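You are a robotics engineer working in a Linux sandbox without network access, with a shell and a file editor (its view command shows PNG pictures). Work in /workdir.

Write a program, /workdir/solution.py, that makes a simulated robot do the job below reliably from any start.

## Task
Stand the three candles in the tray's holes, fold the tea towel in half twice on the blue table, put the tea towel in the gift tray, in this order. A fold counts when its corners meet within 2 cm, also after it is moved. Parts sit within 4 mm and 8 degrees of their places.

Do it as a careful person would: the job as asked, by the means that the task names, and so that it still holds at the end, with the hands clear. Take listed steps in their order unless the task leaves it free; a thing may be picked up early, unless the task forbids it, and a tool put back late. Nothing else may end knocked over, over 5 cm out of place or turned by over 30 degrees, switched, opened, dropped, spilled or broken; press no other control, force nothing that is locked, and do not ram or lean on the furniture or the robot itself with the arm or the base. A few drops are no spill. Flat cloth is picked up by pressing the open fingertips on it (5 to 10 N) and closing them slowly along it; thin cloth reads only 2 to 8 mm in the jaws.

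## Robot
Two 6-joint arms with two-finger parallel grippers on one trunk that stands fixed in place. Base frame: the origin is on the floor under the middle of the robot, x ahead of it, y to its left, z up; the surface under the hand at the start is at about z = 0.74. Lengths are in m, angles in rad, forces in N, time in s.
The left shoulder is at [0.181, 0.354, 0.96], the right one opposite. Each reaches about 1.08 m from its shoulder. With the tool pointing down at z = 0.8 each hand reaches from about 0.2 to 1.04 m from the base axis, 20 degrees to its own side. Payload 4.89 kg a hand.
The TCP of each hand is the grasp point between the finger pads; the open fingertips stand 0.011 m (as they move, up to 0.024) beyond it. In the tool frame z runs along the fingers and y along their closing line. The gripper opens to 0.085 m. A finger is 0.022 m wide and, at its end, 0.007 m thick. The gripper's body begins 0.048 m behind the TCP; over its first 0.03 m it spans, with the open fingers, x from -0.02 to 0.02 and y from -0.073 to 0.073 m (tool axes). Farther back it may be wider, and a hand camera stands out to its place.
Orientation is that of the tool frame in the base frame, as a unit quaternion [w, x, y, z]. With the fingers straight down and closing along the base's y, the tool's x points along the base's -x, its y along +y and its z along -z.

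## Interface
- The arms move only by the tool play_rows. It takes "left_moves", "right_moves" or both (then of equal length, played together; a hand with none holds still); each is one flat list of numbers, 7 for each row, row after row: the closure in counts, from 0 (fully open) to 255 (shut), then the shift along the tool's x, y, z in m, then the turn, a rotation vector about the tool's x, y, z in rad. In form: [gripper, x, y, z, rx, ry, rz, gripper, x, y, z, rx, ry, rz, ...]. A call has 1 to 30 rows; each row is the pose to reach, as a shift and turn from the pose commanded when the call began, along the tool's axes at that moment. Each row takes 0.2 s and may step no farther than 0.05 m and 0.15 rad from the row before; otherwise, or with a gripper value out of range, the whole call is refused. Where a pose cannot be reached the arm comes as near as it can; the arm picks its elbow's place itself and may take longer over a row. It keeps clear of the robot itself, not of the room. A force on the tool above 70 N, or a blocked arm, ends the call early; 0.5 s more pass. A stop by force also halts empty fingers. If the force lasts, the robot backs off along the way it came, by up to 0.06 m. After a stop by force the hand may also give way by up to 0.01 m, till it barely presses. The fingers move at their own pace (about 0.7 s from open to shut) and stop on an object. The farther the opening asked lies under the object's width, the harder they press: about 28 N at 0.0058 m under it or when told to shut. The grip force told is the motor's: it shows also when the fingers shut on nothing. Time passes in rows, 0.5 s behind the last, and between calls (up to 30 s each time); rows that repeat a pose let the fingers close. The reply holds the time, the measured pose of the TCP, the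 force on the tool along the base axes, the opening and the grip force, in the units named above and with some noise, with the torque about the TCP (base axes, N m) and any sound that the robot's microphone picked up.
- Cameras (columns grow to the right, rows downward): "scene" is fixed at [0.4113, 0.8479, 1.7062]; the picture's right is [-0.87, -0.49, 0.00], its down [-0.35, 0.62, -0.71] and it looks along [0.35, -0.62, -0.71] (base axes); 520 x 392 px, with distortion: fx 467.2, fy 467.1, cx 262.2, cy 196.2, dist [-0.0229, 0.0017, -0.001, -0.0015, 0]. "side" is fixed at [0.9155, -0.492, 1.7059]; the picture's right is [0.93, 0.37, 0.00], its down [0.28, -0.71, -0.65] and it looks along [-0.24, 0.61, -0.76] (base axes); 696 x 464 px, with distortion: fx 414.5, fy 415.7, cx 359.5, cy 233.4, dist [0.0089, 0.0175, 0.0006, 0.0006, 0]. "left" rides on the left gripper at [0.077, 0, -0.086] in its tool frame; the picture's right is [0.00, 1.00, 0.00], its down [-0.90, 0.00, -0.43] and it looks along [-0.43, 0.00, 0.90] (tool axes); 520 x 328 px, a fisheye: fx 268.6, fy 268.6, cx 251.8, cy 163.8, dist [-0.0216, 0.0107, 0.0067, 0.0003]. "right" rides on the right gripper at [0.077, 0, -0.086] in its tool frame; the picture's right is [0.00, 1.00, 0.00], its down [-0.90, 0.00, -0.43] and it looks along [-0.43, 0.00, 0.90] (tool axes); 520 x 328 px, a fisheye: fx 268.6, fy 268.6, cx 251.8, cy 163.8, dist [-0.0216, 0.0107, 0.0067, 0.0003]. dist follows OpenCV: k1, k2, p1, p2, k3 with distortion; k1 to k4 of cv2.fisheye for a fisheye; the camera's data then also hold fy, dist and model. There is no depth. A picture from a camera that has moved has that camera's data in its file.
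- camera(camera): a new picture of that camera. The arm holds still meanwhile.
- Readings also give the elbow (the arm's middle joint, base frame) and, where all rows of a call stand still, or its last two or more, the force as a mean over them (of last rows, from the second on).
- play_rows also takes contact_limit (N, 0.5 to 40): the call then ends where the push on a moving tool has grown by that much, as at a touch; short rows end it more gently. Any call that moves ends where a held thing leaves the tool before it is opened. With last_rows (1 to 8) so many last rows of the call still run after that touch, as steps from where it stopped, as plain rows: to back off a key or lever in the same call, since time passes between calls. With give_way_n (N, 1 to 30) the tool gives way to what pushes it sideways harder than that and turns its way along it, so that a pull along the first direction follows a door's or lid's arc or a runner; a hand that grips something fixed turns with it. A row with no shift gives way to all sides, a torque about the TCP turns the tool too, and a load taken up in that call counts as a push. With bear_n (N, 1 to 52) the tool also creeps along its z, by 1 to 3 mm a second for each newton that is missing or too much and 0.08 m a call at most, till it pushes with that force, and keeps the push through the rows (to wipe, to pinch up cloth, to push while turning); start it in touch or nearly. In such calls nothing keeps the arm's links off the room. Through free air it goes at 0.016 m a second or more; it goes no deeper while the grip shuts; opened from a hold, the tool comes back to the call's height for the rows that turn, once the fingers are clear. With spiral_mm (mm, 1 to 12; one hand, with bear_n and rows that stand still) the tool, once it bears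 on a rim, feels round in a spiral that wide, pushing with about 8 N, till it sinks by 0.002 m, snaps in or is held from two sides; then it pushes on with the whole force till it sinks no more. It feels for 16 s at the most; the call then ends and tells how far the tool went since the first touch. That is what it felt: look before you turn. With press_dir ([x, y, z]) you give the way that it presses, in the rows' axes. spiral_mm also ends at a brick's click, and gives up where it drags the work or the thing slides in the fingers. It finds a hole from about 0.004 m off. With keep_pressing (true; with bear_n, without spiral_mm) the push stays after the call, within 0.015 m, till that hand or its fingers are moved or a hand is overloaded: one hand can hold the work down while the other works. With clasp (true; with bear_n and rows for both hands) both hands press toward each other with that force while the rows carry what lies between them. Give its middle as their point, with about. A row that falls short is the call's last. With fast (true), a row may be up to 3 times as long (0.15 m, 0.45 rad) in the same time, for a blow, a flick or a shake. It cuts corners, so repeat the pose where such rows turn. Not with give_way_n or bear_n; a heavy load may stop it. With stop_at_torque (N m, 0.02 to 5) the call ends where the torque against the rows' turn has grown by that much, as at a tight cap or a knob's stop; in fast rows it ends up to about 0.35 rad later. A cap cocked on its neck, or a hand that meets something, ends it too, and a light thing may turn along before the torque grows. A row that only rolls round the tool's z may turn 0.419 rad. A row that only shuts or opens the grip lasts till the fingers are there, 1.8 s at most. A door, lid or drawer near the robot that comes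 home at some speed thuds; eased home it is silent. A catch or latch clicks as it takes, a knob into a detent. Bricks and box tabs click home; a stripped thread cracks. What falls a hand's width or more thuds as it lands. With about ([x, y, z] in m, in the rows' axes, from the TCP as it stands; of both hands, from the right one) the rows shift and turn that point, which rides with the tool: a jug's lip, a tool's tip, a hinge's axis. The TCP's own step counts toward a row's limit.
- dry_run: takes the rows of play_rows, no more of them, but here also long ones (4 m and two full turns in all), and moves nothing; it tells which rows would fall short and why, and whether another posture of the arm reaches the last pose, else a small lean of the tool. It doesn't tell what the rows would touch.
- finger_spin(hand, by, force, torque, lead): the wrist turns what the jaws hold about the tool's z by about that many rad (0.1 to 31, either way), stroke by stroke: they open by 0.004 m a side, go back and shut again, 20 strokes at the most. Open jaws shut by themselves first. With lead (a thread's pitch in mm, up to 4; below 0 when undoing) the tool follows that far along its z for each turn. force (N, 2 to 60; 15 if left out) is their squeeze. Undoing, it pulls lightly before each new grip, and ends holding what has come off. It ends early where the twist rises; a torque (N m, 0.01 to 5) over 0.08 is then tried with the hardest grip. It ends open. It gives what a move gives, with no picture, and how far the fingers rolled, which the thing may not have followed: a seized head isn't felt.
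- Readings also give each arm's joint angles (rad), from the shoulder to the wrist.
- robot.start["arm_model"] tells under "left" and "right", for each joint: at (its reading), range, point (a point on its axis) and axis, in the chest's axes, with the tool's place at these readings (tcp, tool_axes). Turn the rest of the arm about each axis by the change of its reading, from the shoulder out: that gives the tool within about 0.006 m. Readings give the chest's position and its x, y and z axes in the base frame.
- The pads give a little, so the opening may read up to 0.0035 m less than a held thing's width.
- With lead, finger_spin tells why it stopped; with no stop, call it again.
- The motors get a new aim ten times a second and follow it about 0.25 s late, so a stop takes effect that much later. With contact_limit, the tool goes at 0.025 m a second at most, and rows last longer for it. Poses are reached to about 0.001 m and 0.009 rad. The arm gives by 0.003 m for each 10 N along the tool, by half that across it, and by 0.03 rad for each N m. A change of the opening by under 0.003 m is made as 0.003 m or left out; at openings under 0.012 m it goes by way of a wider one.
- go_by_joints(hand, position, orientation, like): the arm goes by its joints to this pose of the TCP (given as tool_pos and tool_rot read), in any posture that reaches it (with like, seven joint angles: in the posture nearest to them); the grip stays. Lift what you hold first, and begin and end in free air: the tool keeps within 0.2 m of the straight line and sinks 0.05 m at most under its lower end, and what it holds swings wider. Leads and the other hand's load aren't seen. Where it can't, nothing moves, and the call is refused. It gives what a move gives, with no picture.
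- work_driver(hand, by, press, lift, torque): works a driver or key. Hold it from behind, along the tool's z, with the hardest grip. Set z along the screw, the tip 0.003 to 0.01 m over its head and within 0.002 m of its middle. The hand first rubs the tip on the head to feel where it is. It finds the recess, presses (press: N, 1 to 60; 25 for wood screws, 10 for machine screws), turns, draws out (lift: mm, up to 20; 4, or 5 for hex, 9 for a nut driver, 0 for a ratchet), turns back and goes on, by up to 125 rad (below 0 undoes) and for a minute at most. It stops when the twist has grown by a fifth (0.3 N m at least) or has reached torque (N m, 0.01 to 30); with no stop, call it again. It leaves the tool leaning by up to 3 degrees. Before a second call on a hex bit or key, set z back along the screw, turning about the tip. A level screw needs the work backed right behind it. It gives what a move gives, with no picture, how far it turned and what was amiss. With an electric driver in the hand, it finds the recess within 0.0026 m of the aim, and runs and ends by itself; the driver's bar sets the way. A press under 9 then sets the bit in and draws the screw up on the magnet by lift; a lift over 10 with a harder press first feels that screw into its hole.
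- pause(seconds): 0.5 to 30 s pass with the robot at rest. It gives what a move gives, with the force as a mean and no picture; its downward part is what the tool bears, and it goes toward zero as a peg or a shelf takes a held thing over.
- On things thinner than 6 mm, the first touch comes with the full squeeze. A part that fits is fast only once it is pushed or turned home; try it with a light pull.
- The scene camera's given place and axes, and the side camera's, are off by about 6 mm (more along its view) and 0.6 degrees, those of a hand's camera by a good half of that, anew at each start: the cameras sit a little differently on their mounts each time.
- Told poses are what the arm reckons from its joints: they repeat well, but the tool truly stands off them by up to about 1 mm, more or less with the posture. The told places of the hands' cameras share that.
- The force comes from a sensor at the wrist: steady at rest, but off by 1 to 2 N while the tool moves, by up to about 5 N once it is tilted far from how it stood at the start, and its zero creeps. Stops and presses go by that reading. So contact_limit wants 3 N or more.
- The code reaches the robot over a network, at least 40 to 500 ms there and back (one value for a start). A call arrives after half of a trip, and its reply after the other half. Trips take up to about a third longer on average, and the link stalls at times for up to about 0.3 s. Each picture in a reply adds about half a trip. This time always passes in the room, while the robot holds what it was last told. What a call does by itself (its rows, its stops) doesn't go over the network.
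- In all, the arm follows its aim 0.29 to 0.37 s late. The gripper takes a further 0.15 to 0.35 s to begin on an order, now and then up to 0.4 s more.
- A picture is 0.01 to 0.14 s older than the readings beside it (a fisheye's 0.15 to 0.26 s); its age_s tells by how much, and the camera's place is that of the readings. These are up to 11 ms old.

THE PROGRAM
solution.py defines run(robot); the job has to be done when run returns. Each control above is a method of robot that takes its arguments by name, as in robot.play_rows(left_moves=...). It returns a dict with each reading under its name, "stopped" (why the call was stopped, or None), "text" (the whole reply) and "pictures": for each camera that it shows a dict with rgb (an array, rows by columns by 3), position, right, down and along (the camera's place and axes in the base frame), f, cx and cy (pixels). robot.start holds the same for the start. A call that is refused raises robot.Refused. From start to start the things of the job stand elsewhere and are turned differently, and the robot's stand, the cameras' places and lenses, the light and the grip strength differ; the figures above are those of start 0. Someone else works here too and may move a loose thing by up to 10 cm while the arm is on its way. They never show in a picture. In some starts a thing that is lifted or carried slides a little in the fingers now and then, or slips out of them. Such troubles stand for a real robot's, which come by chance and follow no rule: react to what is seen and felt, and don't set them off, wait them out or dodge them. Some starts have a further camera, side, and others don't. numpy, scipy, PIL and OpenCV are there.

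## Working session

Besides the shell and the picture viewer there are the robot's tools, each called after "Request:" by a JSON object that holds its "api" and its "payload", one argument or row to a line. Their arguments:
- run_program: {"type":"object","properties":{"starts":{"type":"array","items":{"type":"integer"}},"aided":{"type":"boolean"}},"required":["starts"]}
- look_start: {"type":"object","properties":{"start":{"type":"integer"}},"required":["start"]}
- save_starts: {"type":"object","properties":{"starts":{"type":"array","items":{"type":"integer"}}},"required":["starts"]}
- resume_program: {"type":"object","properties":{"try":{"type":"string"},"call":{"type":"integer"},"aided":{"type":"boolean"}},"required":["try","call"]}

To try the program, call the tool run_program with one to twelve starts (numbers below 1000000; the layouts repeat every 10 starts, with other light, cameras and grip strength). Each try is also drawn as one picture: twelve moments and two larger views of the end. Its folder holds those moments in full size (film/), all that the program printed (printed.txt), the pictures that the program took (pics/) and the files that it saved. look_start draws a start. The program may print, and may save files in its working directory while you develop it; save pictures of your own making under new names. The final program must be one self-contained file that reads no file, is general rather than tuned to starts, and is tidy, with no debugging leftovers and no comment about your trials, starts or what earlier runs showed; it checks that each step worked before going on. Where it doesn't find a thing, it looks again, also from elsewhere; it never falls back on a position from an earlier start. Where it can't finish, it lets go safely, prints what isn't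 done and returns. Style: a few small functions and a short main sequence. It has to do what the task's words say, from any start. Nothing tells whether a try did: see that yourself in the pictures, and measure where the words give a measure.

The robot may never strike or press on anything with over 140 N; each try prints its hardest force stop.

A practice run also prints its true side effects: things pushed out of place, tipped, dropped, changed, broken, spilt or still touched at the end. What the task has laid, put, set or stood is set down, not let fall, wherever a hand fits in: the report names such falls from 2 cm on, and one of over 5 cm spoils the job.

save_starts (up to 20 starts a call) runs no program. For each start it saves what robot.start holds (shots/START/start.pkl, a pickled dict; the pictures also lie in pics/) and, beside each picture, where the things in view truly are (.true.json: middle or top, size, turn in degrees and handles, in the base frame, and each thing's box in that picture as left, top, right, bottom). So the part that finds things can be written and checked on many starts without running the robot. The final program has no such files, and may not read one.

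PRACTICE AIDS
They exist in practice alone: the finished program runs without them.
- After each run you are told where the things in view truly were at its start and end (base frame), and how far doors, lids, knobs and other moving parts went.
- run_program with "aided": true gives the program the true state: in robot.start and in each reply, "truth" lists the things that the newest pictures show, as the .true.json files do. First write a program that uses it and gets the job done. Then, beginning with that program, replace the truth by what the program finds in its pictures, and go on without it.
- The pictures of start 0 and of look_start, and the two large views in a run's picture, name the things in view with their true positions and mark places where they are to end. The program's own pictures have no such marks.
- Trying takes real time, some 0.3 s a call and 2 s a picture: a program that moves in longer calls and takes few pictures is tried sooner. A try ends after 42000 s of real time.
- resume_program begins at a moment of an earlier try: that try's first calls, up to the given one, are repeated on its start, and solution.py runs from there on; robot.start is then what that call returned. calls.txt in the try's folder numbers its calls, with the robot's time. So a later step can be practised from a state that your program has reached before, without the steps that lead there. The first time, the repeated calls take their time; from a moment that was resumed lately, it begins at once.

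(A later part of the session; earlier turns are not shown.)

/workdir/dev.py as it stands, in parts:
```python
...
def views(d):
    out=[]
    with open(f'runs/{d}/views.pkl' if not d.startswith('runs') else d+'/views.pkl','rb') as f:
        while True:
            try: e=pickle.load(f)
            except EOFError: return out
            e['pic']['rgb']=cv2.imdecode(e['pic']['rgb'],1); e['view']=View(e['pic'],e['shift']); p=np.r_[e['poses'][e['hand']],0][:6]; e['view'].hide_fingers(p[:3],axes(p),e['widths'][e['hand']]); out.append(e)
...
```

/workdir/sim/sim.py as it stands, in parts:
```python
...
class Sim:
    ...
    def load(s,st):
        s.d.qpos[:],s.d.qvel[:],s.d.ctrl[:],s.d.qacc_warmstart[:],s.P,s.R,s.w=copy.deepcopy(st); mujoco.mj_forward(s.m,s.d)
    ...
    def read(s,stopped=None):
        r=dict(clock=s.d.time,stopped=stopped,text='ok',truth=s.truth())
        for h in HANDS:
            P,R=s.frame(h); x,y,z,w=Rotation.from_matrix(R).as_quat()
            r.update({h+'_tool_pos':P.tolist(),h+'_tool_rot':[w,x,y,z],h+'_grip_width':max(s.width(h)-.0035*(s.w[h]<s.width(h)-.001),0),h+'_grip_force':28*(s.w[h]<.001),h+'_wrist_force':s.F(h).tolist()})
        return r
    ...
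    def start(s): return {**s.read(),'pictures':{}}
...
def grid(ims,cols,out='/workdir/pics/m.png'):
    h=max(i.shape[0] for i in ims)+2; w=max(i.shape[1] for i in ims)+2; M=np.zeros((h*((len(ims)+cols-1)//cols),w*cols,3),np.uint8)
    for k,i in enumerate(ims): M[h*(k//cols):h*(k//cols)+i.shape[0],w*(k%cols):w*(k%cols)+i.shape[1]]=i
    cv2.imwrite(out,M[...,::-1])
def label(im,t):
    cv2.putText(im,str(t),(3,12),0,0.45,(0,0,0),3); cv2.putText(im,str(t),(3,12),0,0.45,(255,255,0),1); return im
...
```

```bash
cd /workdir; cat mock2.py; cat kin_check.py | head -40
```

```text
"""Kinematic check of a resume experiment: mock2.py RUN tags"""
from mock import *
os.chdir('/workdir'); S={}; exec(open('solution.py').read(),S); d=sys.argv[1]
M={t:(c,tc) for t,c,tc,sc in D['maps'](d)}; os.makedirs('/tmp/mock',exist_ok=True); os.chdir('/tmp/mock')
for f in os.listdir('.'): os.remove(f)
robot=Mock(S,[M[t] for t in sys.argv[2].split(',')]); robot.clock=float(sys.argv[3]); S['mount_error']=lambda *a:(0,0)
if len(sys.argv)>4: S['cloth_truth']=lambda a:np.array([eval(sys.argv[4])]*4)
S['run'](robot); print('clock',round(robot.clock),'gap',round(float(robot.gap),2),'bad',robot.bad)
import pickle, numpy as np
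np.set_printoptions(precision=4,suppress=True)
for s in (0,1,4):
  d=pickle.load(open(f'shots/{s}/start.pkl','rb'))
  for h in ('left','right'):
    m=d['arm_model'][h]; P=np.array(m['point']);A=np.array(m['axis']);n=A[1]
    fl=lambda v:v-n*(v@n)
    print(h,'upper',np.linalg.norm(fl(P[3]-P[1])),'fore',np.linalg.norm(fl(P[4]-P[3])),'lat',(P[5]-P[0])@n,(P[1]-P[0])@n,(P[3]-P[0])@n,(P[4]-P[0])@n,'w',(P[6]-P[5])@A[5],'tool',np.linalg.norm(np.array(m['tcp'])-P[5]-((P[6]-P[5])@A[5])*A[5]), 'n',n,'a',A[5],'q',m['at'])
```

```bash
cd /workdir; python3 -c "
import pickle,numpy as np
np.set_printoptions(precision=3,suppress=True)
d=pickle.load(open('shots/6/start.pkl','rb'))
m=d['arm_model']['right']
for k,v in m.items(): print(k,np.array(v))
print(d['text'][:1500])
"; cat runs/019_start76/calls.txt | sed -n '120,150p' | cut -c1-100 | tr '\n' ';'; cat mock.py | head -70
```

```text
at [0.024 0.148 0.    1.773 1.922 1.572 0.023]
range [[-2.967  2.967]
 [-1.658  1.955]
 [ 0.     0.   ]
 [ 0.035  2.862]
 [-1.152  4.765]
 [-2.967  2.967]
 [-3.054  3.054]]
point [[ 0.06  -0.42   0.   ]
 [ 0.057 -0.282  0.   ]
 [ 0.057 -0.282  0.   ]
 [ 0.122 -0.411  0.42 ]
 [ 0.49  -0.403  0.286]
 [ 0.487 -0.276  0.286]
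 [ 0.587 -0.273  0.186]]
axis [[ 0.     0.     1.   ]
 [-0.024  1.     0.   ]
 [ 0.     0.     0.   ]
 [-0.024  1.     0.   ]
 [ 0.024 -1.     0.   ]
 [-1.    -0.024 -0.001]
 [ 0.001 -0.002 -1.   ]]
slides [False False False False False False False]
tcp [ 0.588 -0.274  0.044]
tool_axes [[-1.    -0.001 -0.001]
 [-0.001  1.    -0.002]
 [ 0.001 -0.002 -1.   ]]
clock: 0.0
left_tool_pos: [0.3916, 0.602, 1.05]
left_tool_rot: [0.0, -0.001, 1.0, 0.0]
left_wrist_force: [0.0, 0.0, 0.0]
left_moment: [0.0, 0.0, 0.0]
left_grip_width: 0.0851
left_grip_force: 0.0
left_joint angles: [-0.864, -0.314, 0.0, 2.07, 1.756, 1.571, -0.864]
left_elbow: [-0.0201, 0.315, 1.3638]
right_tool_pos: [0.5876, -0.2735, 1.0039]
right_tool_rot: [0.0, -0.001, 1.0, -0.001]
right_wrist_force: [0.0, 0.0, 0.0]
right_moment: [0.0, 0.0, 0.0]
right_grip_width: 0.0851
right_grip_force: 0.1
right_joint angles: [0.024, 0.148, 0.0, 1.773, 1.922, 1.573, 0.023]
right_elbow: [0.1221, -0.4111, 1.38]
chest position: [0.0002, -0.0002, 0.9599]
chest axes: [[1.0, 0.0, 0.0], [0.0, 1.0, 0.0], [0.0, 0.0, 1.0]]
120 273.7 s play_rows;121 273.9 s camera;122 274.2 s camera;123 275.6 s pause;124 278.6 s play_rows;125 281.0 s play_rows;126 282.0 s play_rows;127 285.5 s play_rows;128 286.7 s play_rows;129 288.4 s play_rows;130 289.4 s play_rows;131 290.9 s play_rows;132 293.3 s play_rows;133 297.4 s play_rows;134 304.2 s play_rows;135 306.5 s play_rows;136 306.7 s camera;137 311.0 s play_rows;138 314.4 s play_rows;139 314.7 s camera;140 318.7 s play_rows;141 322.1 s play_rows;142 322.3 s camera;143 326.3 s play_rows;144 326.5 s camera;145 328.5 s play_rows;146 330.1 s play_rows;147 330.4 s camera;148 331.5 s play_rows;149 331.7 s camera;"""Kinematic mock: checks rows, reach and code paths. Pictures are rendered from top views."""
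import runpy, sys, os, pickle, copy
import numpy as np, cv2
from scipy.spatial.transform import Rotation
D={}; exec(open('/workdir/dev2.py').read(), D)
class Refused(Exception): pass
class Mock:
    Refused=Refused
    def __init__(s, S, stages):
        s.S=S; s.stages=stages; s.stage=0
        st=pickle.load(open('/workdir/shots/0/start.pkl','rb')); s.lens={k:v for k,v in st['pictures']['left'].items() if k not in('rgb',)}
        s.P={h:np.array(st[h+'_tool_pos'],float) for h in S['HANDS']}; s.R={h:np.diag([-1.,1,-1]) for h in S['HANDS']}; s.w={h:.085 for h in S['HANDS']}
        s.clock=0; s.gap=9; s.start={**st,**s.read(None)}; s.held=False; s.bad=0
    def truth(s):
        return [dict(name='tea towel',own_corners=s.stages[s.stage][1].tolist(),lies_open=.5,top_z=.75,centre=[0,0,0])]
    def read(s,stopped):
        r=dict(clock=s.clock,stopped=stopped,text='ok',truth=s.truth())
        for h in s.P:
            x,y,z,w=Rotation.from_matrix(s.R[h]).as_quat()
            r.update({h+'_tool_pos':s.P[h].tolist(),h+'_tool_rot':[w,x,y,z],h+'_grip_width':max(s.w[h],.003),h+'_grip_force':0,h+'_wrist_force':[0,0,0]})
        return r
    def play_rows(s,left_moves=None,right_moves=None,**o):
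        rows={h:np.reshape(m,(-1,7)) for h,m in (('left',left_moves),('right',right_moves)) if m is not None}
        assert len({len(r) for r in rows.values()})==1
        P0,R0=dict(s.P),dict(s.R); stopped=None
        for h,r in rows.items():
            assert 1<=len(r)<=30 and r[:,0].min()>=0 and r[:,0].max()<=255,(len(r),r[:,0])
            assert np.linalg.norm(np.diff(np.vstack([[0,0,0],r[:,1:4]]),axis=0),axis=1).max()<=0.0501*(3 if o.get('fast') else 1)
            q=Rotation.from_rotvec(np.vstack([[0,0,0],r[:,4:]])); assert (q[:-1].inv()*q[1:]).magnitude().max()<=0.1501*(3 if o.get('fast') else 1),(q[:-1].inv()*q[1:]).magnitude()
        for i in range(len(r)):
            for h,r in rows.items():
                s.P[h]=P0[h]+R0[h]@r[i,1:4]; s.R[h]=R0[h]@Rotation.from_rotvec(r[i,4:]).as_matrix(); s.w[h]=.085*(1-r[i,0]/255)
                yaw,roll,pitch=Rotation.from_matrix(s.R[h]).as_euler('ZXY'); pose=np.r_[s.P[h],yaw,s.S['wrap'](np.pi-pitch),roll]
                if s.S['spare_reach'](h,pose)<-0.003: s.bad+=1; print('REACH',h,np.round(pose,2),round(s.S['spare_reach'](h,pose),3))
                tip=s.P[h][2]+s.R[h][2,2]*(0.0245-1.6*s.w[h]**2)
                if tip<0.741 and o.get('contact_limit'): s.P[h][2]+=0.741-tip; stopped='touch'
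                elif tip<0.729: print('DEEP',h,np.round(pose,3))
                if s.w[h]<0.001 and s.P[h][2]>0.9: s.held=True
            s.gap=min(s.gap,s.S['arm_gap'](s.P)); s.clock+=.2
            if len(rows)==2 and o.get('contact_limit') and np.linalg.norm(s.P['left']-s.P['right'])>0.45: stopped='touch'
            if stopped: break
        if s.held and min(s.w.values())>0.01: s.held=False; s.stage=min(s.stage+1,len(s.stages)-1)
        s.clock+=.8
        return s.read(stopped)
    def pause(s,seconds): return s.read(None)
    def camera(s,camera):
        if camera not in s.P: return dict(truth=s.truth(),pictures={})
        R=s.R[camera]; A=np.array([[0,1,0],[-.9028,0,-.43],[-.43,0,.9028]])@R.T; pos=s.P[camera]+R@[.077,0,-.086]
        L=s.lens; y,x=np.indices((328,520)); x=(x+.5-L['cx'])/L['f']; y=(y+.5-L['cy'])/L['f']; th=np.hypot(x,y)+1e-9
        ray=np.stack([np.sin(th)*x/th,np.sin(th)*y/th,np.cos(th)],-1)@A; t=(0.743-pos[2])/np.minimum(ray[...,2],-1e-3); xy=pos[:2]+t[...,None]*ray[...,:2]
        c=s.stages[s.stage][0]; uv=(c.table.uv(xy)-c.table.uv(c.grid[0,0]))/c.STEP
        rgb=cv2.remap(c.rgb,np.float32(uv),None,cv2.INTER_LINEAR,borderValue=(90,90,90)).astype(np.uint8)
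        return dict(truth=s.truth(),pictures={camera:{**L,'dist':[0,0,0,0],'fy':L['f'],'rgb':rgb,'position':pos,'right':A[0],'down':A[1],'along':A[2]}})
def mock_run(d,tags,seed=0):
    os.chdir('/workdir'); S={}; exec(open('solution.py').read(),S)
    M={t:(c,tc) for t,c,tc,sc in D['maps'](d)}; sc=D['load_scene'](d)
    os.makedirs('/tmp/mock',exist_ok=True); os.chdir('/tmp/mock')
    for f in os.listdir('.'): os.remove(f)
    robot=Mock(S,[M[t] for t in tags]); robot.start['pictures']['scene']['position']=[0.4+seed*1e-4+1e-6,0,0]
    def find_scene(arms):
        arms.rest={h:S['rest_pose'](h,S['bearing'](h,sc.table.at(S['SIDE'][h]*sc.table.length/2,0))) for h in S['HANDS']}
        arms.mount={h:np.zeros(3) for h in S['HANDS']}
        scene=S['Scene'](sc.table,sc.tray); scene.clutter=sc.back; scene.fixtures=sc.fixtures; return scene
    if os.environ.get('FLAT'): S['flat_edge']=lambda c:c.long_edge()
    S['find_scene']=find_scene; S['place_candles']=lambda *a:True; S['sight_holes']=lambda *a:[]
    S['run'](robot); print('clock',round(robot.clock),'gap',round(float(robot.gap),2),'bad',robot.bad)
if __name__=='__main__':
    for seed in sys.argv[3:] or [0]: mock_run(sys.argv[1],sys.argv[2].split(','),int(seed))
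```

View /workdir/runs/019_start76/film/11_332s.png

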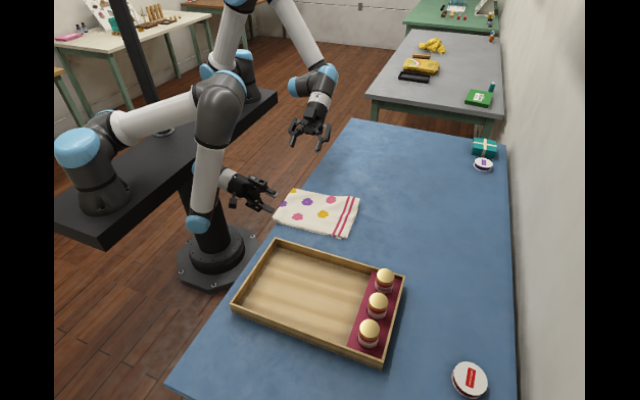

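```bash
cd /workdir; for d in runs/014* runs/015* runs/016* runs/018* runs/017_*; do echo "--- $d"; grep -E "== (strip|packet|tray|clasp|ridge)|VARIANT|HOVER|clasped" $d/log.txt | sed 's/^#[0-9]* \[[0-9]*s clk \([0-9.]*\)\]/\1/; s/open.*pairs/pairs/; s/r:\[[^]]*\]//' | grep -vE "== (ridge|clasp)" | head -14 | cut -c1-150; done
```

```text
--- runs/014_start79
300.9 clasped 0.05  w=0.0033 F=[0.1 0.1 0.6]
--- runs/015_start76
300.9 clasped 0.05  w=0.0036 F=[0.3 0.2 0.5]
--- runs/016_start76
293.6 clasped 0.04  w=0.0032 F=[ 0.5 -0.3  0. ]
337.1 == tray 0.06: [[-79, -210, 7], [-74, -212, 5], [-76, -213, 7], [-62, -212, 10]] pairs [3, 4, 6, 13, 14, 17]
--- runs/018_start76
293.6 clasped 0.04  w=0.0032 F=[ 0.6 -0.1 -0.2]
309.6 == packet: [[-82, -245, 0], [-61, -242, 0], [-70, -244, 2], [-56, -251, 6]] pairs [9, 12, 13, 17, 21, 28]
371.7 == packet: [[-47, -200, 10], [-63, -251, 0], [-120, -202, 1], [-115, -199, 5]] pairs [7, 54, 68, 73, 74, 75]
--- runs/017_start100
--- runs/017_start101
514.4 == strip: [[242, 3, 1], [-236, 2, 5], [-248, 2, 0], [242, 20, 0]] pairs [13, 17, 478, 478, 490, 490]
514.4 !HOVER 0.005
514.4 !VARIANT {'sweep': 0.025, 'speed': 0.08}
542.9 clasped 0.04  w=0.0035 F=[ 0.  -0.3 -0.1]
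562.8 == packet: [[-78, -250, 5], [-69, -245, 0], [-77, -249, 2], [-68, -250, 3]] pairs [4, 6, 9, 9, 10, 12]
575.5 !VARIANT {'sweep': 0.04, 'speed': 0.08}
590.9 == packet: [[-82, -242, 1], [-58, -250, 0], [-63, -250, 1], [-52, -249, 5]] pairs [5, 8, 12, 20, 25, 31]
603.9 !VARIANT {'sweep': 0.04, 'speed': 0.2}
614.3 == packet: [[43, -194, 0], [99, -175, 5], [143, -185, -75], [74, -237, -29]] pairs [59, 60, 75, 92, 98, 126]
628.0 !VARIANT {'sweep': 0.04, 'speed': 0.08}
--- runs/017_start102
--- runs/017_start103
--- runs/017_start104
300.8 == strip: [[246, 8, 0], [-249, 18, 0], [-245, 2, 7], [239, 4, 1]] pairs [8, 18, 484, 488, 491, 495]
300.8 !HOVER 0.005
300.8 !VARIANT {'sweep': 0.025, 'speed': 0.2}
318.9 clasped 0.04  w=0.0028 F=[-0.4 -0.4  1.3]
332.8 == packet: [[-95, -242, 3], [-89, -242, 1], [-101, -232, 0], [-96, -235, 4]] pairs [6, 6, 8, 10, 12, 16]
345.2 !VARIANT {'sweep': 0.04, 'speed': 0.08}
360.2 == packet: [[-63, -260, 6], [-54, -260, 1], [-63, -257, 0], [-104, -224, 0]] pairs [7, 9, 10, 53, 55, 62]
371.1 !VARIANT {'sweep': 0.025, 'speed': 0.2}
381.6 == packet: [[-54, -264, 6], [-46, -262, 1], [-54, -260, 0], [-97, -228, 0]] pairs [7, 9, 10, 53, 56, 62]
--- runs/017_start105
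301.0 == strip: [[222, 7, 0], [-241, 155, 0], [-242, 4, 1], [240, 4, 2]] pairs [19, 151, 464, 482, 485, 504]
301.0 !HOVER 0.008
301.0 !VARIANT {'sweep': 0.04, 'speed': 0.08}
326.9 clasped 0.04  w=0.0066 F=[-0.5 -0.1  0.8]
345.7 == packet: [[-106, -230, 0], [-8, -201, 9], [-90, -211, 0], [-101, -231, 3]] pairs [6, 24, 25, 83, 98, 103]
357.9 !VARIANT {'sweep': 0.025, 'speed': 0.2}
367.8 == packet: [[-99, -224, 2], [-10, -206, 5], [-116, -218, 0], [-88, -229, 4]] pairs [12, 18, 30, 81, 91, 107]
379.6 !VARIANT {'sweep': 0.025, 'speed': 0.08}
394.7 == packet: [[-75, -227, 2], [-37, -241, 8], [-97, -240, 0], [-102, -223, 3]] pairs [18, 25, 27, 42, 61, 68]
406.6 !VARIANT {'sweep': 0.04, 'speed': 0.2}
416.4 == packet: [[-75, -244, 3], [-44, -243, 6], [-105, -241, 0], [-80, -224, 3]] pairs [21, 30, 30, 31, 41, 61]
428.3 !VARIANT {'sweep': 0.025, 'speed': 0.2}
441.4 == packet: [[-66, -248, 2], [-29, -250, 9], [-87, -253, 0], [-66, -224, 5]] pairs [21, 24, 37, 38, 45, 59]
454.8 !VARIANT {'sweep': 0.025, 'speed': 0.2}
--- runs/017_start106
471.7 == strip: [[246, 2, 3], [-245, 4, 0], [-247, 11, 0], [246, 8, 2]] pairs [6, 7, 491, 491, 493, 493]
471.7 !HOVER 0.008
471.7 !VARIANT {'sweep': 0.04, 'speed': 0.08}
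490.6 clasped 0.04  w=0.0036 F=[0.3 0.2 0.1]
510.0 == packet: [[-80, -250, 4], [-68, -247, 0], [-63, -251, 1], [-65, -255, 7]] pairs [7, 7, 11, 13, 16, 17]
523.6 !VARIANT {'sweep': 0.025, 'speed': 0.08}
539.6 == packet: [[-89, -243, 7], [-78, -250, 1], [-82, -243, 1], [-80, -246, 7]] pairs [7, 7, 8, 9, 9, 14]
552.9 !VARIANT {'sweep': 0.025, 'speed': 0.08}
568.3 == packet: [[-86, -234, 6], [-62, -256, 2], [-96, -229, 0], [-82, -235, 5]] pairs [4, 12, 16, 29, 33, 43]
582.1 !VARIANT {'sweep': 0.025, 'speed': 0.08}
598.2 == packet: [[-99, -217, 1], [-60, -264, 7], [-77, -216, 1], [-95, -218, 2]] pairs [4, 18, 22, 52, 58, 61]
610.9 !VARIANT {'sweep': 0.04, 'speed': 0.08}
628.5 == packet: [[-109, -209, 4], [-55, -268, 7], [-95, -209, 0], [-106, -211, 4]] pairs [4, 12, 15, 71, 76, 80]
642.6 !VARIANT {'sweep': 0.04, 'speed': 0.2}
--- runs/017_start107
397.6 == strip: [[241, 6, 0], [-244, 2, 0], [-240, 9, 0], [248, 41, 1]] pairs [8, 37, 481, 484, 489, 493]
397.6 !HOVER 0.008
397.6 !VARIANT {'sweep': 0.04, 'speed': 0.2}
418.5 clasped 0.04  w=0.0032 F=[-0.1  0.7  0.8]
433.4 == packet: [[-82, -241, 0], [-71, -249, 1], [-68, -251, 2], [-52, -256, 5]] pairs [4, 14, 16, 17, 20, 33]
445.4 !VARIANT {'sweep': 0.025, 'speed': 0.08}
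460.3 == packet: [[-107, -225, 0], [-59, -251, 0], [-72, -251, 1], [-67, -251, 5]] pairs [6, 9, 13, 43, 47, 54]
472.2 !VARIANT {'sweep': 0.04, 'speed': 0.08}
487.0 == packet: [[-63, -221, 20], [-39, -259, 1], [-58, -257, 1], [-50, -258, 4]] pairs [9, 12, 19, 42, 43, 49]
499.1 !VARIANT {'sweep': 0.04, 'speed': 0.08}
513.9 == packet: [[-34, -219, 9], [-54, -266, 5], [-64, -255, 6], [-44, -255, 5]] pairs [14, 15, 20, 38, 47, 51]
526.0 !VARIANT {'sweep': 0.04, 'speed': 0.08}
543.4 == packet: [[-42, -215, 9], [-70, -263, 7], [-80, -249, 6], [-56, -252, 4]] pairs [17, 18, 24, 40, 51, 56]
557.3 !VARIANT {'sweep': 0.04, 'speed': 0.08}
--- runs/017_start108
--- runs/017_start109
--- runs/017_start110
284.8 == strip: [[-248, 18, 3], [243, 3, 0], [243, 5, 12], [-244, 5, 7]] pairs [12, 14, 487, 487, 491, 491]
473.4 == strip: [[248, 29, 0], [-241, 17, 2], [-247, 5, 0], [238, 7, 5]] pairs [14, 25, 479, 485, 489, 495]
--- runs/017_start111
```

```bash
cd /workdir; cat dev.py dev2.py t26.py; python3 t26.py 018_start76 017_start107 017_start106 017_start101 017_start104
```

```text
import glob, json, pickle, os, sys
for f in ("core","view","scene"):
    exec(open(f"/workdir/src/{f}.py").read())
from PIL import Image
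def grid(ims, cols, out="pics/m.png"):
    h=max(i.shape[0] for i in ims); w=max(i.shape[1] for i in ims)
    W=np.zeros((h*((len(ims)+cols-1)//cols), w*cols,3),np.uint8)
    for k,i in enumerate(ims):
        i=np.clip(i,0,255).astype(np.uint8)
        if i.ndim==2: i=np.dstack([i]*3)
        W[h*(k//cols):h*(k//cols)+i.shape[0], w*(k%cols):w*(k%cols)+i.shape[1]]=i
    Image.fromarray(W).save(out)
def logs(pat):
    return {d.split('start')[-1]: pickle.load(open(d+'/log.pkl','rb')) for d in sorted(glob.glob(f'runs/{pat}'), key=lambda d:int(d.split('start')[-1].split('_')[0])) if os.path.exists(d+'/log.pkl')}
def views(d):
    out=[]
    with open(f'runs/{d}/views.pkl' if not d.startswith('runs') else d+'/views.pkl','rb') as f:
        while True:
            try: e=pickle.load(f)
            except EOFError: return out
            e['pic']['rgb']=cv2.imdecode(e['pic']['rgb'],1); e['view']=View(e['pic'],e['shift']); p=np.r_[e['poses'][e['hand']],0][:6]; e['view'].hide_fingers(p[:3],axes(p),e['widths'][e['hand']]); out.append(e)
def true_table(es):
    t=[x for e in es for x in (e['truth'] or []) if x['name']=='blue table'][0]; d=towards(np.radians(t['yaw']+90))
    T=Frame(np.array(t['top'][:2])-0.34*d,d); T.length=1.3; T.depth=.7; return T
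def label(im,t):
    im=np.ascontiguousarray(np.clip(im,0,255).astype(np.uint8)); cv2.putText(im,str(t),(3,12),0,0.45,(0,0,0),3); cv2.putText(im,str(t),(3,12),0,0.45,(255,255,0),1); return im
exec(open("/workdir/dev.py").read()); exec(open("/workdir/src/candles.py").read()); exec(open("/workdir/src/towelsee.py").read())
def load_scene(d):
    p=pickle.load(open(f'runs/{d}/scene.pkl','rb'))
    def fr(v):
        f=Frame(v['origin'],v['deep']); f.__dict__.update(v); return f
    sc=Scene(fr(p['table']),fr(p['tray'])); sc.back=p['back']; sc.fixtures=spatial.KDTree(np.vstack([sc.back,(9,9)])); return sc
def maps(d,pat='.'):
    sc=load_scene(d); es=[e for e in views(d) if e['tag'] and re.match(pat,e['tag'])]; out=[]
    for a,b in zip(es,es[1:]):
        if a['tag']==b['tag'] and a['hand']=='left' and b['hand']=='right':
            c=Cloth(sc,[a['view'],b['view']]); t=[x for e in (a,b) for x in e['truth'] or [] if x['name']=='tea towel']
            out.append((a['tag'],c,np.array(t[-1]['own_corners']) if t else None,sc))
    return out
def draw(c,tc,sc,txt,u0=170):
    im=np.ascontiguousarray(np.clip(c.rgb,0,255).astype(np.uint8))
    if tc is not None:
        for k,p in enumerate(tc):
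            q=np.unravel_index(np.linalg.norm(c.grid-p[:2],axis=-1).argmin(),c.mask.shape); cv2.circle(im,(int(q[1]),int(q[0])),4,[(255,0,0),(0,255,0),(0,0,255),(0,0,0)][k],1)
    return label(im[::-1,:u0:-1][40:],txt)
exec(open('dev2.py').read())
ims=[]; cols=6
for d in sys.argv[1:]:
    sc=load_scene(d); row=[]
    es=[e for e in views(d) if e['tag'] in('packet','tray')][:cols]
    for e in es:
        v=e['view']; c=Cloth(sc,[v]); m=c.points.mean(0) if len(c.points) else v.position[:2]
        f=Frame(m,sc.table.deep); g=at_height(f.grid((-0.13,0.13),(-0.15,0.16),0.001),TABLE_Z+0.005)
        im=np.ascontiguousarray(np.clip(v.sample(v.rgb,g),0,255).astype(np.uint8))
        gray=im.astype(float)
        t=[x for x in e['truth'] or [] if x['name']=='tea towel']
        txt=d[9:]
        if t:
            tc=np.array(t[0]['own_corners']); txt+=' %.0f'%(1000*np.linalg.norm(tc[:,None]-tc,axis=-1).max())
            for k,p in enumerate(tc):
                u,w=f.uv(p); cv2.circle(im,(int((u+0.13)*1000),int((w+0.15)*1000)),4,[(255,0,0),(0,160,0),(0,0,255),(0,0,0)][k],1)
        row.append(label(im[::-1,::-1],txt))
    ims+=row+[row[0]*0]*(cols-len(row))
grid(ims,cols)
```

View /workdir/pics/m.png

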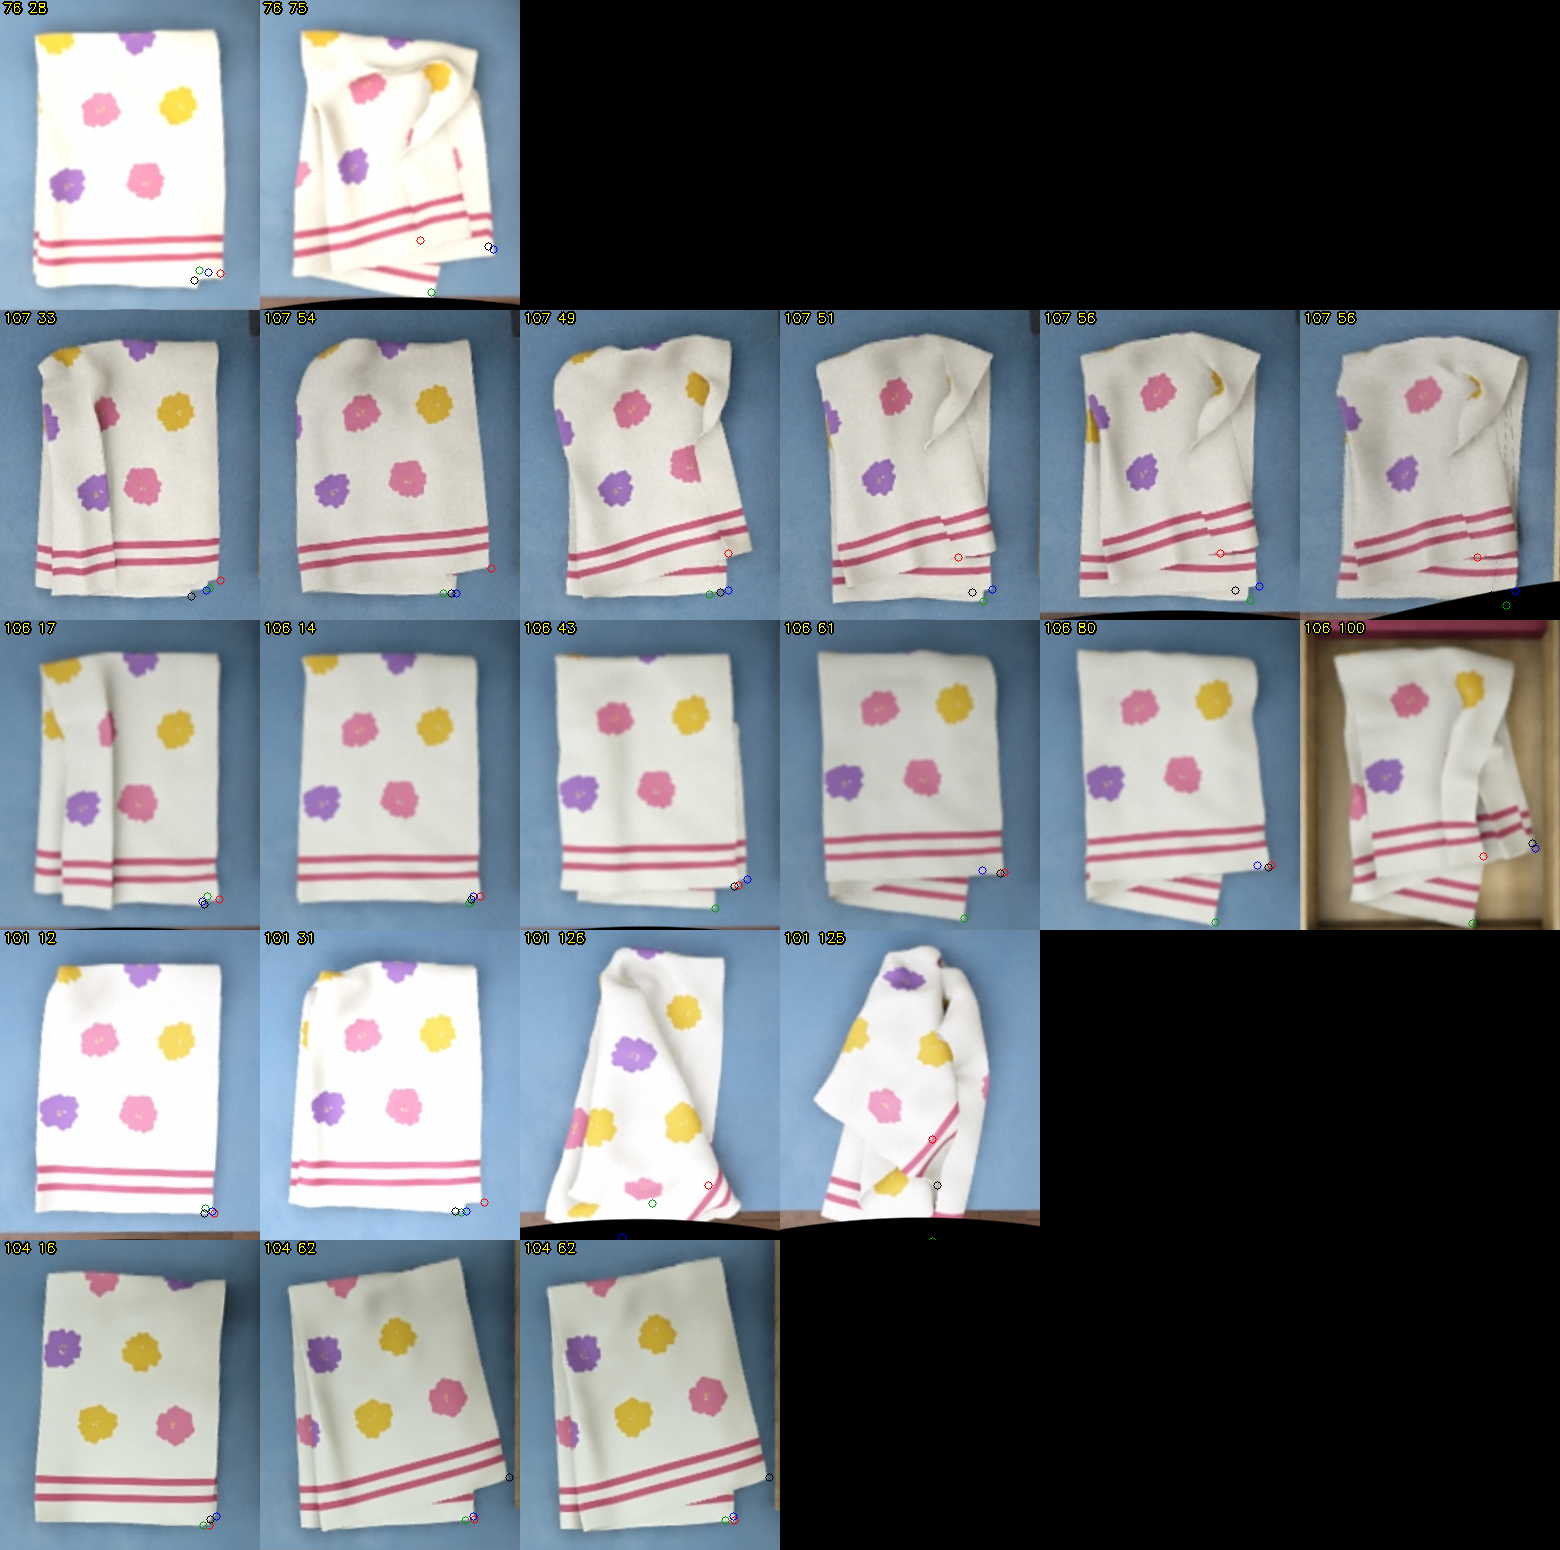

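```bash
cd /workdir; for d in runs/014* runs/015* runs/016* runs/018* runs/017_start10[14567]; do echo "--- $d"; grep -E "== (strip|clasp|ridge|packet)" $d/log.txt | sed 's/^#[0-9]* \[[0-9]*s clk \([0-9.]*\)\]/\1/; s/open.*pairs.*//' | head -4 | cut -c1-150; done
cat > t30.py <<'E'
exec(open('dev2.py').read())
ims=[]
for d in sys.argv[1:]:
  for e in views(d):
    t=e['tag']; r=e['view'].rgb
    if t in('ridge','clasp'): ims.append(label(r[0:328,60:450],d[4:]+t))
grid(ims,4)
E
python3 t30.py 017_start101 017_start104 017_start106 017_start107 016_start76 018_start76
```

```text
--- runs/014_start79
294.3 == ridge: [[236, 27, 0], [-234, 26, 0], [-237, 25, 1], [231, 23, 6]] 
300.9 == clasp: [[233, 26, 0], [-234, 26, 0], [-235, 25, 1], [227, 23, 7]] 
--- runs/015_start76
289.8 == ridge: [[240, 27, 1], [-234, 50, 3], [-242, 54, 0], [234, 32, 0]] 
300.9 == clasp: [[218, 24, 1], [-218, 47, 3], [-232, 51, 0], [217, 28, 0]] 
--- runs/016_start76
289.4 == ridge: [[240, 27, 1], [-234, 50, 3], [-242, 53, 0], [234, 32, 0]] 
293.6 == clasp: [[236, 25, 1], [-233, 49, 3], [-241, 53, 0], [231, 30, 0]] 
--- runs/018_start76
289.4 == ridge: [[240, 27, 1], [-234, 50, 3], [-242, 54, 0], [234, 32, 0]] 
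293.6 == clasp: [[237, 26, 1], [-232, 49, 3], [-241, 53, 0], [232, 31, 0]] 
309.6 == packet: [[-82, -245, 0], [-61, -242, 0], [-70, -244, 2], [-56, -251, 6]] 
371.7 == packet: [[-47, -200, 10], [-63, -251, 0], [-120, -202, 1], [-115, -199, 5]] 
--- runs/017_start101
514.4 == strip: [[242, 3, 1], [-236, 2, 5], [-248, 2, 0], [242, 20, 0]] 
533.6 == ridge: [[240, 29, 1], [-232, 28, 5], [-244, 29, 0], [239, 44, 0]] 
542.9 == clasp: [[236, 28, 1], [-225, 28, 5], [-237, 30, 0], [235, 42, 0]] 
562.8 == packet: [[-78, -250, 5], [-69, -245, 0], [-77, -249, 2], [-68, -250, 3]] 
--- runs/017_start104
300.8 == strip: [[246, 8, 0], [-249, 18, 0], [-245, 2, 7], [239, 4, 1]] 
314.9 == ridge: [[241, 47, 0], [-238, 39, 0], [-236, 25, 6], [236, 42, 1]] 
318.9 == clasp: [[237, 46, 0], [-236, 39, 0], [-233, 26, 7], [232, 41, 1]] 
332.8 == packet: [[-95, -242, 3], [-89, -242, 1], [-101, -232, 0], [-96, -235, 4]] 
--- runs/017_start105
301.0 == strip: [[222, 7, 0], [-241, 155, 0], [-242, 4, 1], [240, 4, 2]] 
314.2 == ridge: [[220, 25, 0], [-221, 169, 0], [-236, 21, 1], [235, 30, 2]] 
326.9 == clasp: [[218, 24, 0], [-216, 167, 0], [-223, 16, 1], [232, 28, 2]] 
345.7 == packet: [[-106, -230, 0], [-8, -201, 9], [-90, -211, 0], [-101, -231, 3]] 
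--- runs/017_start106
471.7 == strip: [[246, 2, 3], [-245, 4, 0], [-247, 11, 0], [246, 8, 2]] 
486.4 == ridge: [[236, 18, 3], [-237, 23, 0], [-238, 29, 0], [236, 24, 2]] 
490.6 == clasp: [[236, 18, 3], [-231, 22, 0], [-233, 28, 0], [236, 24, 2]] 
510.0 == packet: [[-80, -250, 4], [-68, -247, 0], [-63, -251, 1], [-65, -255, 7]] 
--- runs/017_start107
397.6 == strip: [[241, 6, 0], [-244, 2, 0], [-240, 9, 0], [248, 41, 1]] 
410.2 == ridge: [[235, 30, 0], [-239, 39, 2], [-234, 42, 0], [237, 65, 1]] 
418.5 == clasp: [[214, 20, 0], [-235, 38, 1], [-230, 41, 0], [228, 60, 1]] 
433.4 == packet: [[-82, -241, 0], [-71, -249, 1], [-68, -251, 2], [-52, -256, 5]] 
```

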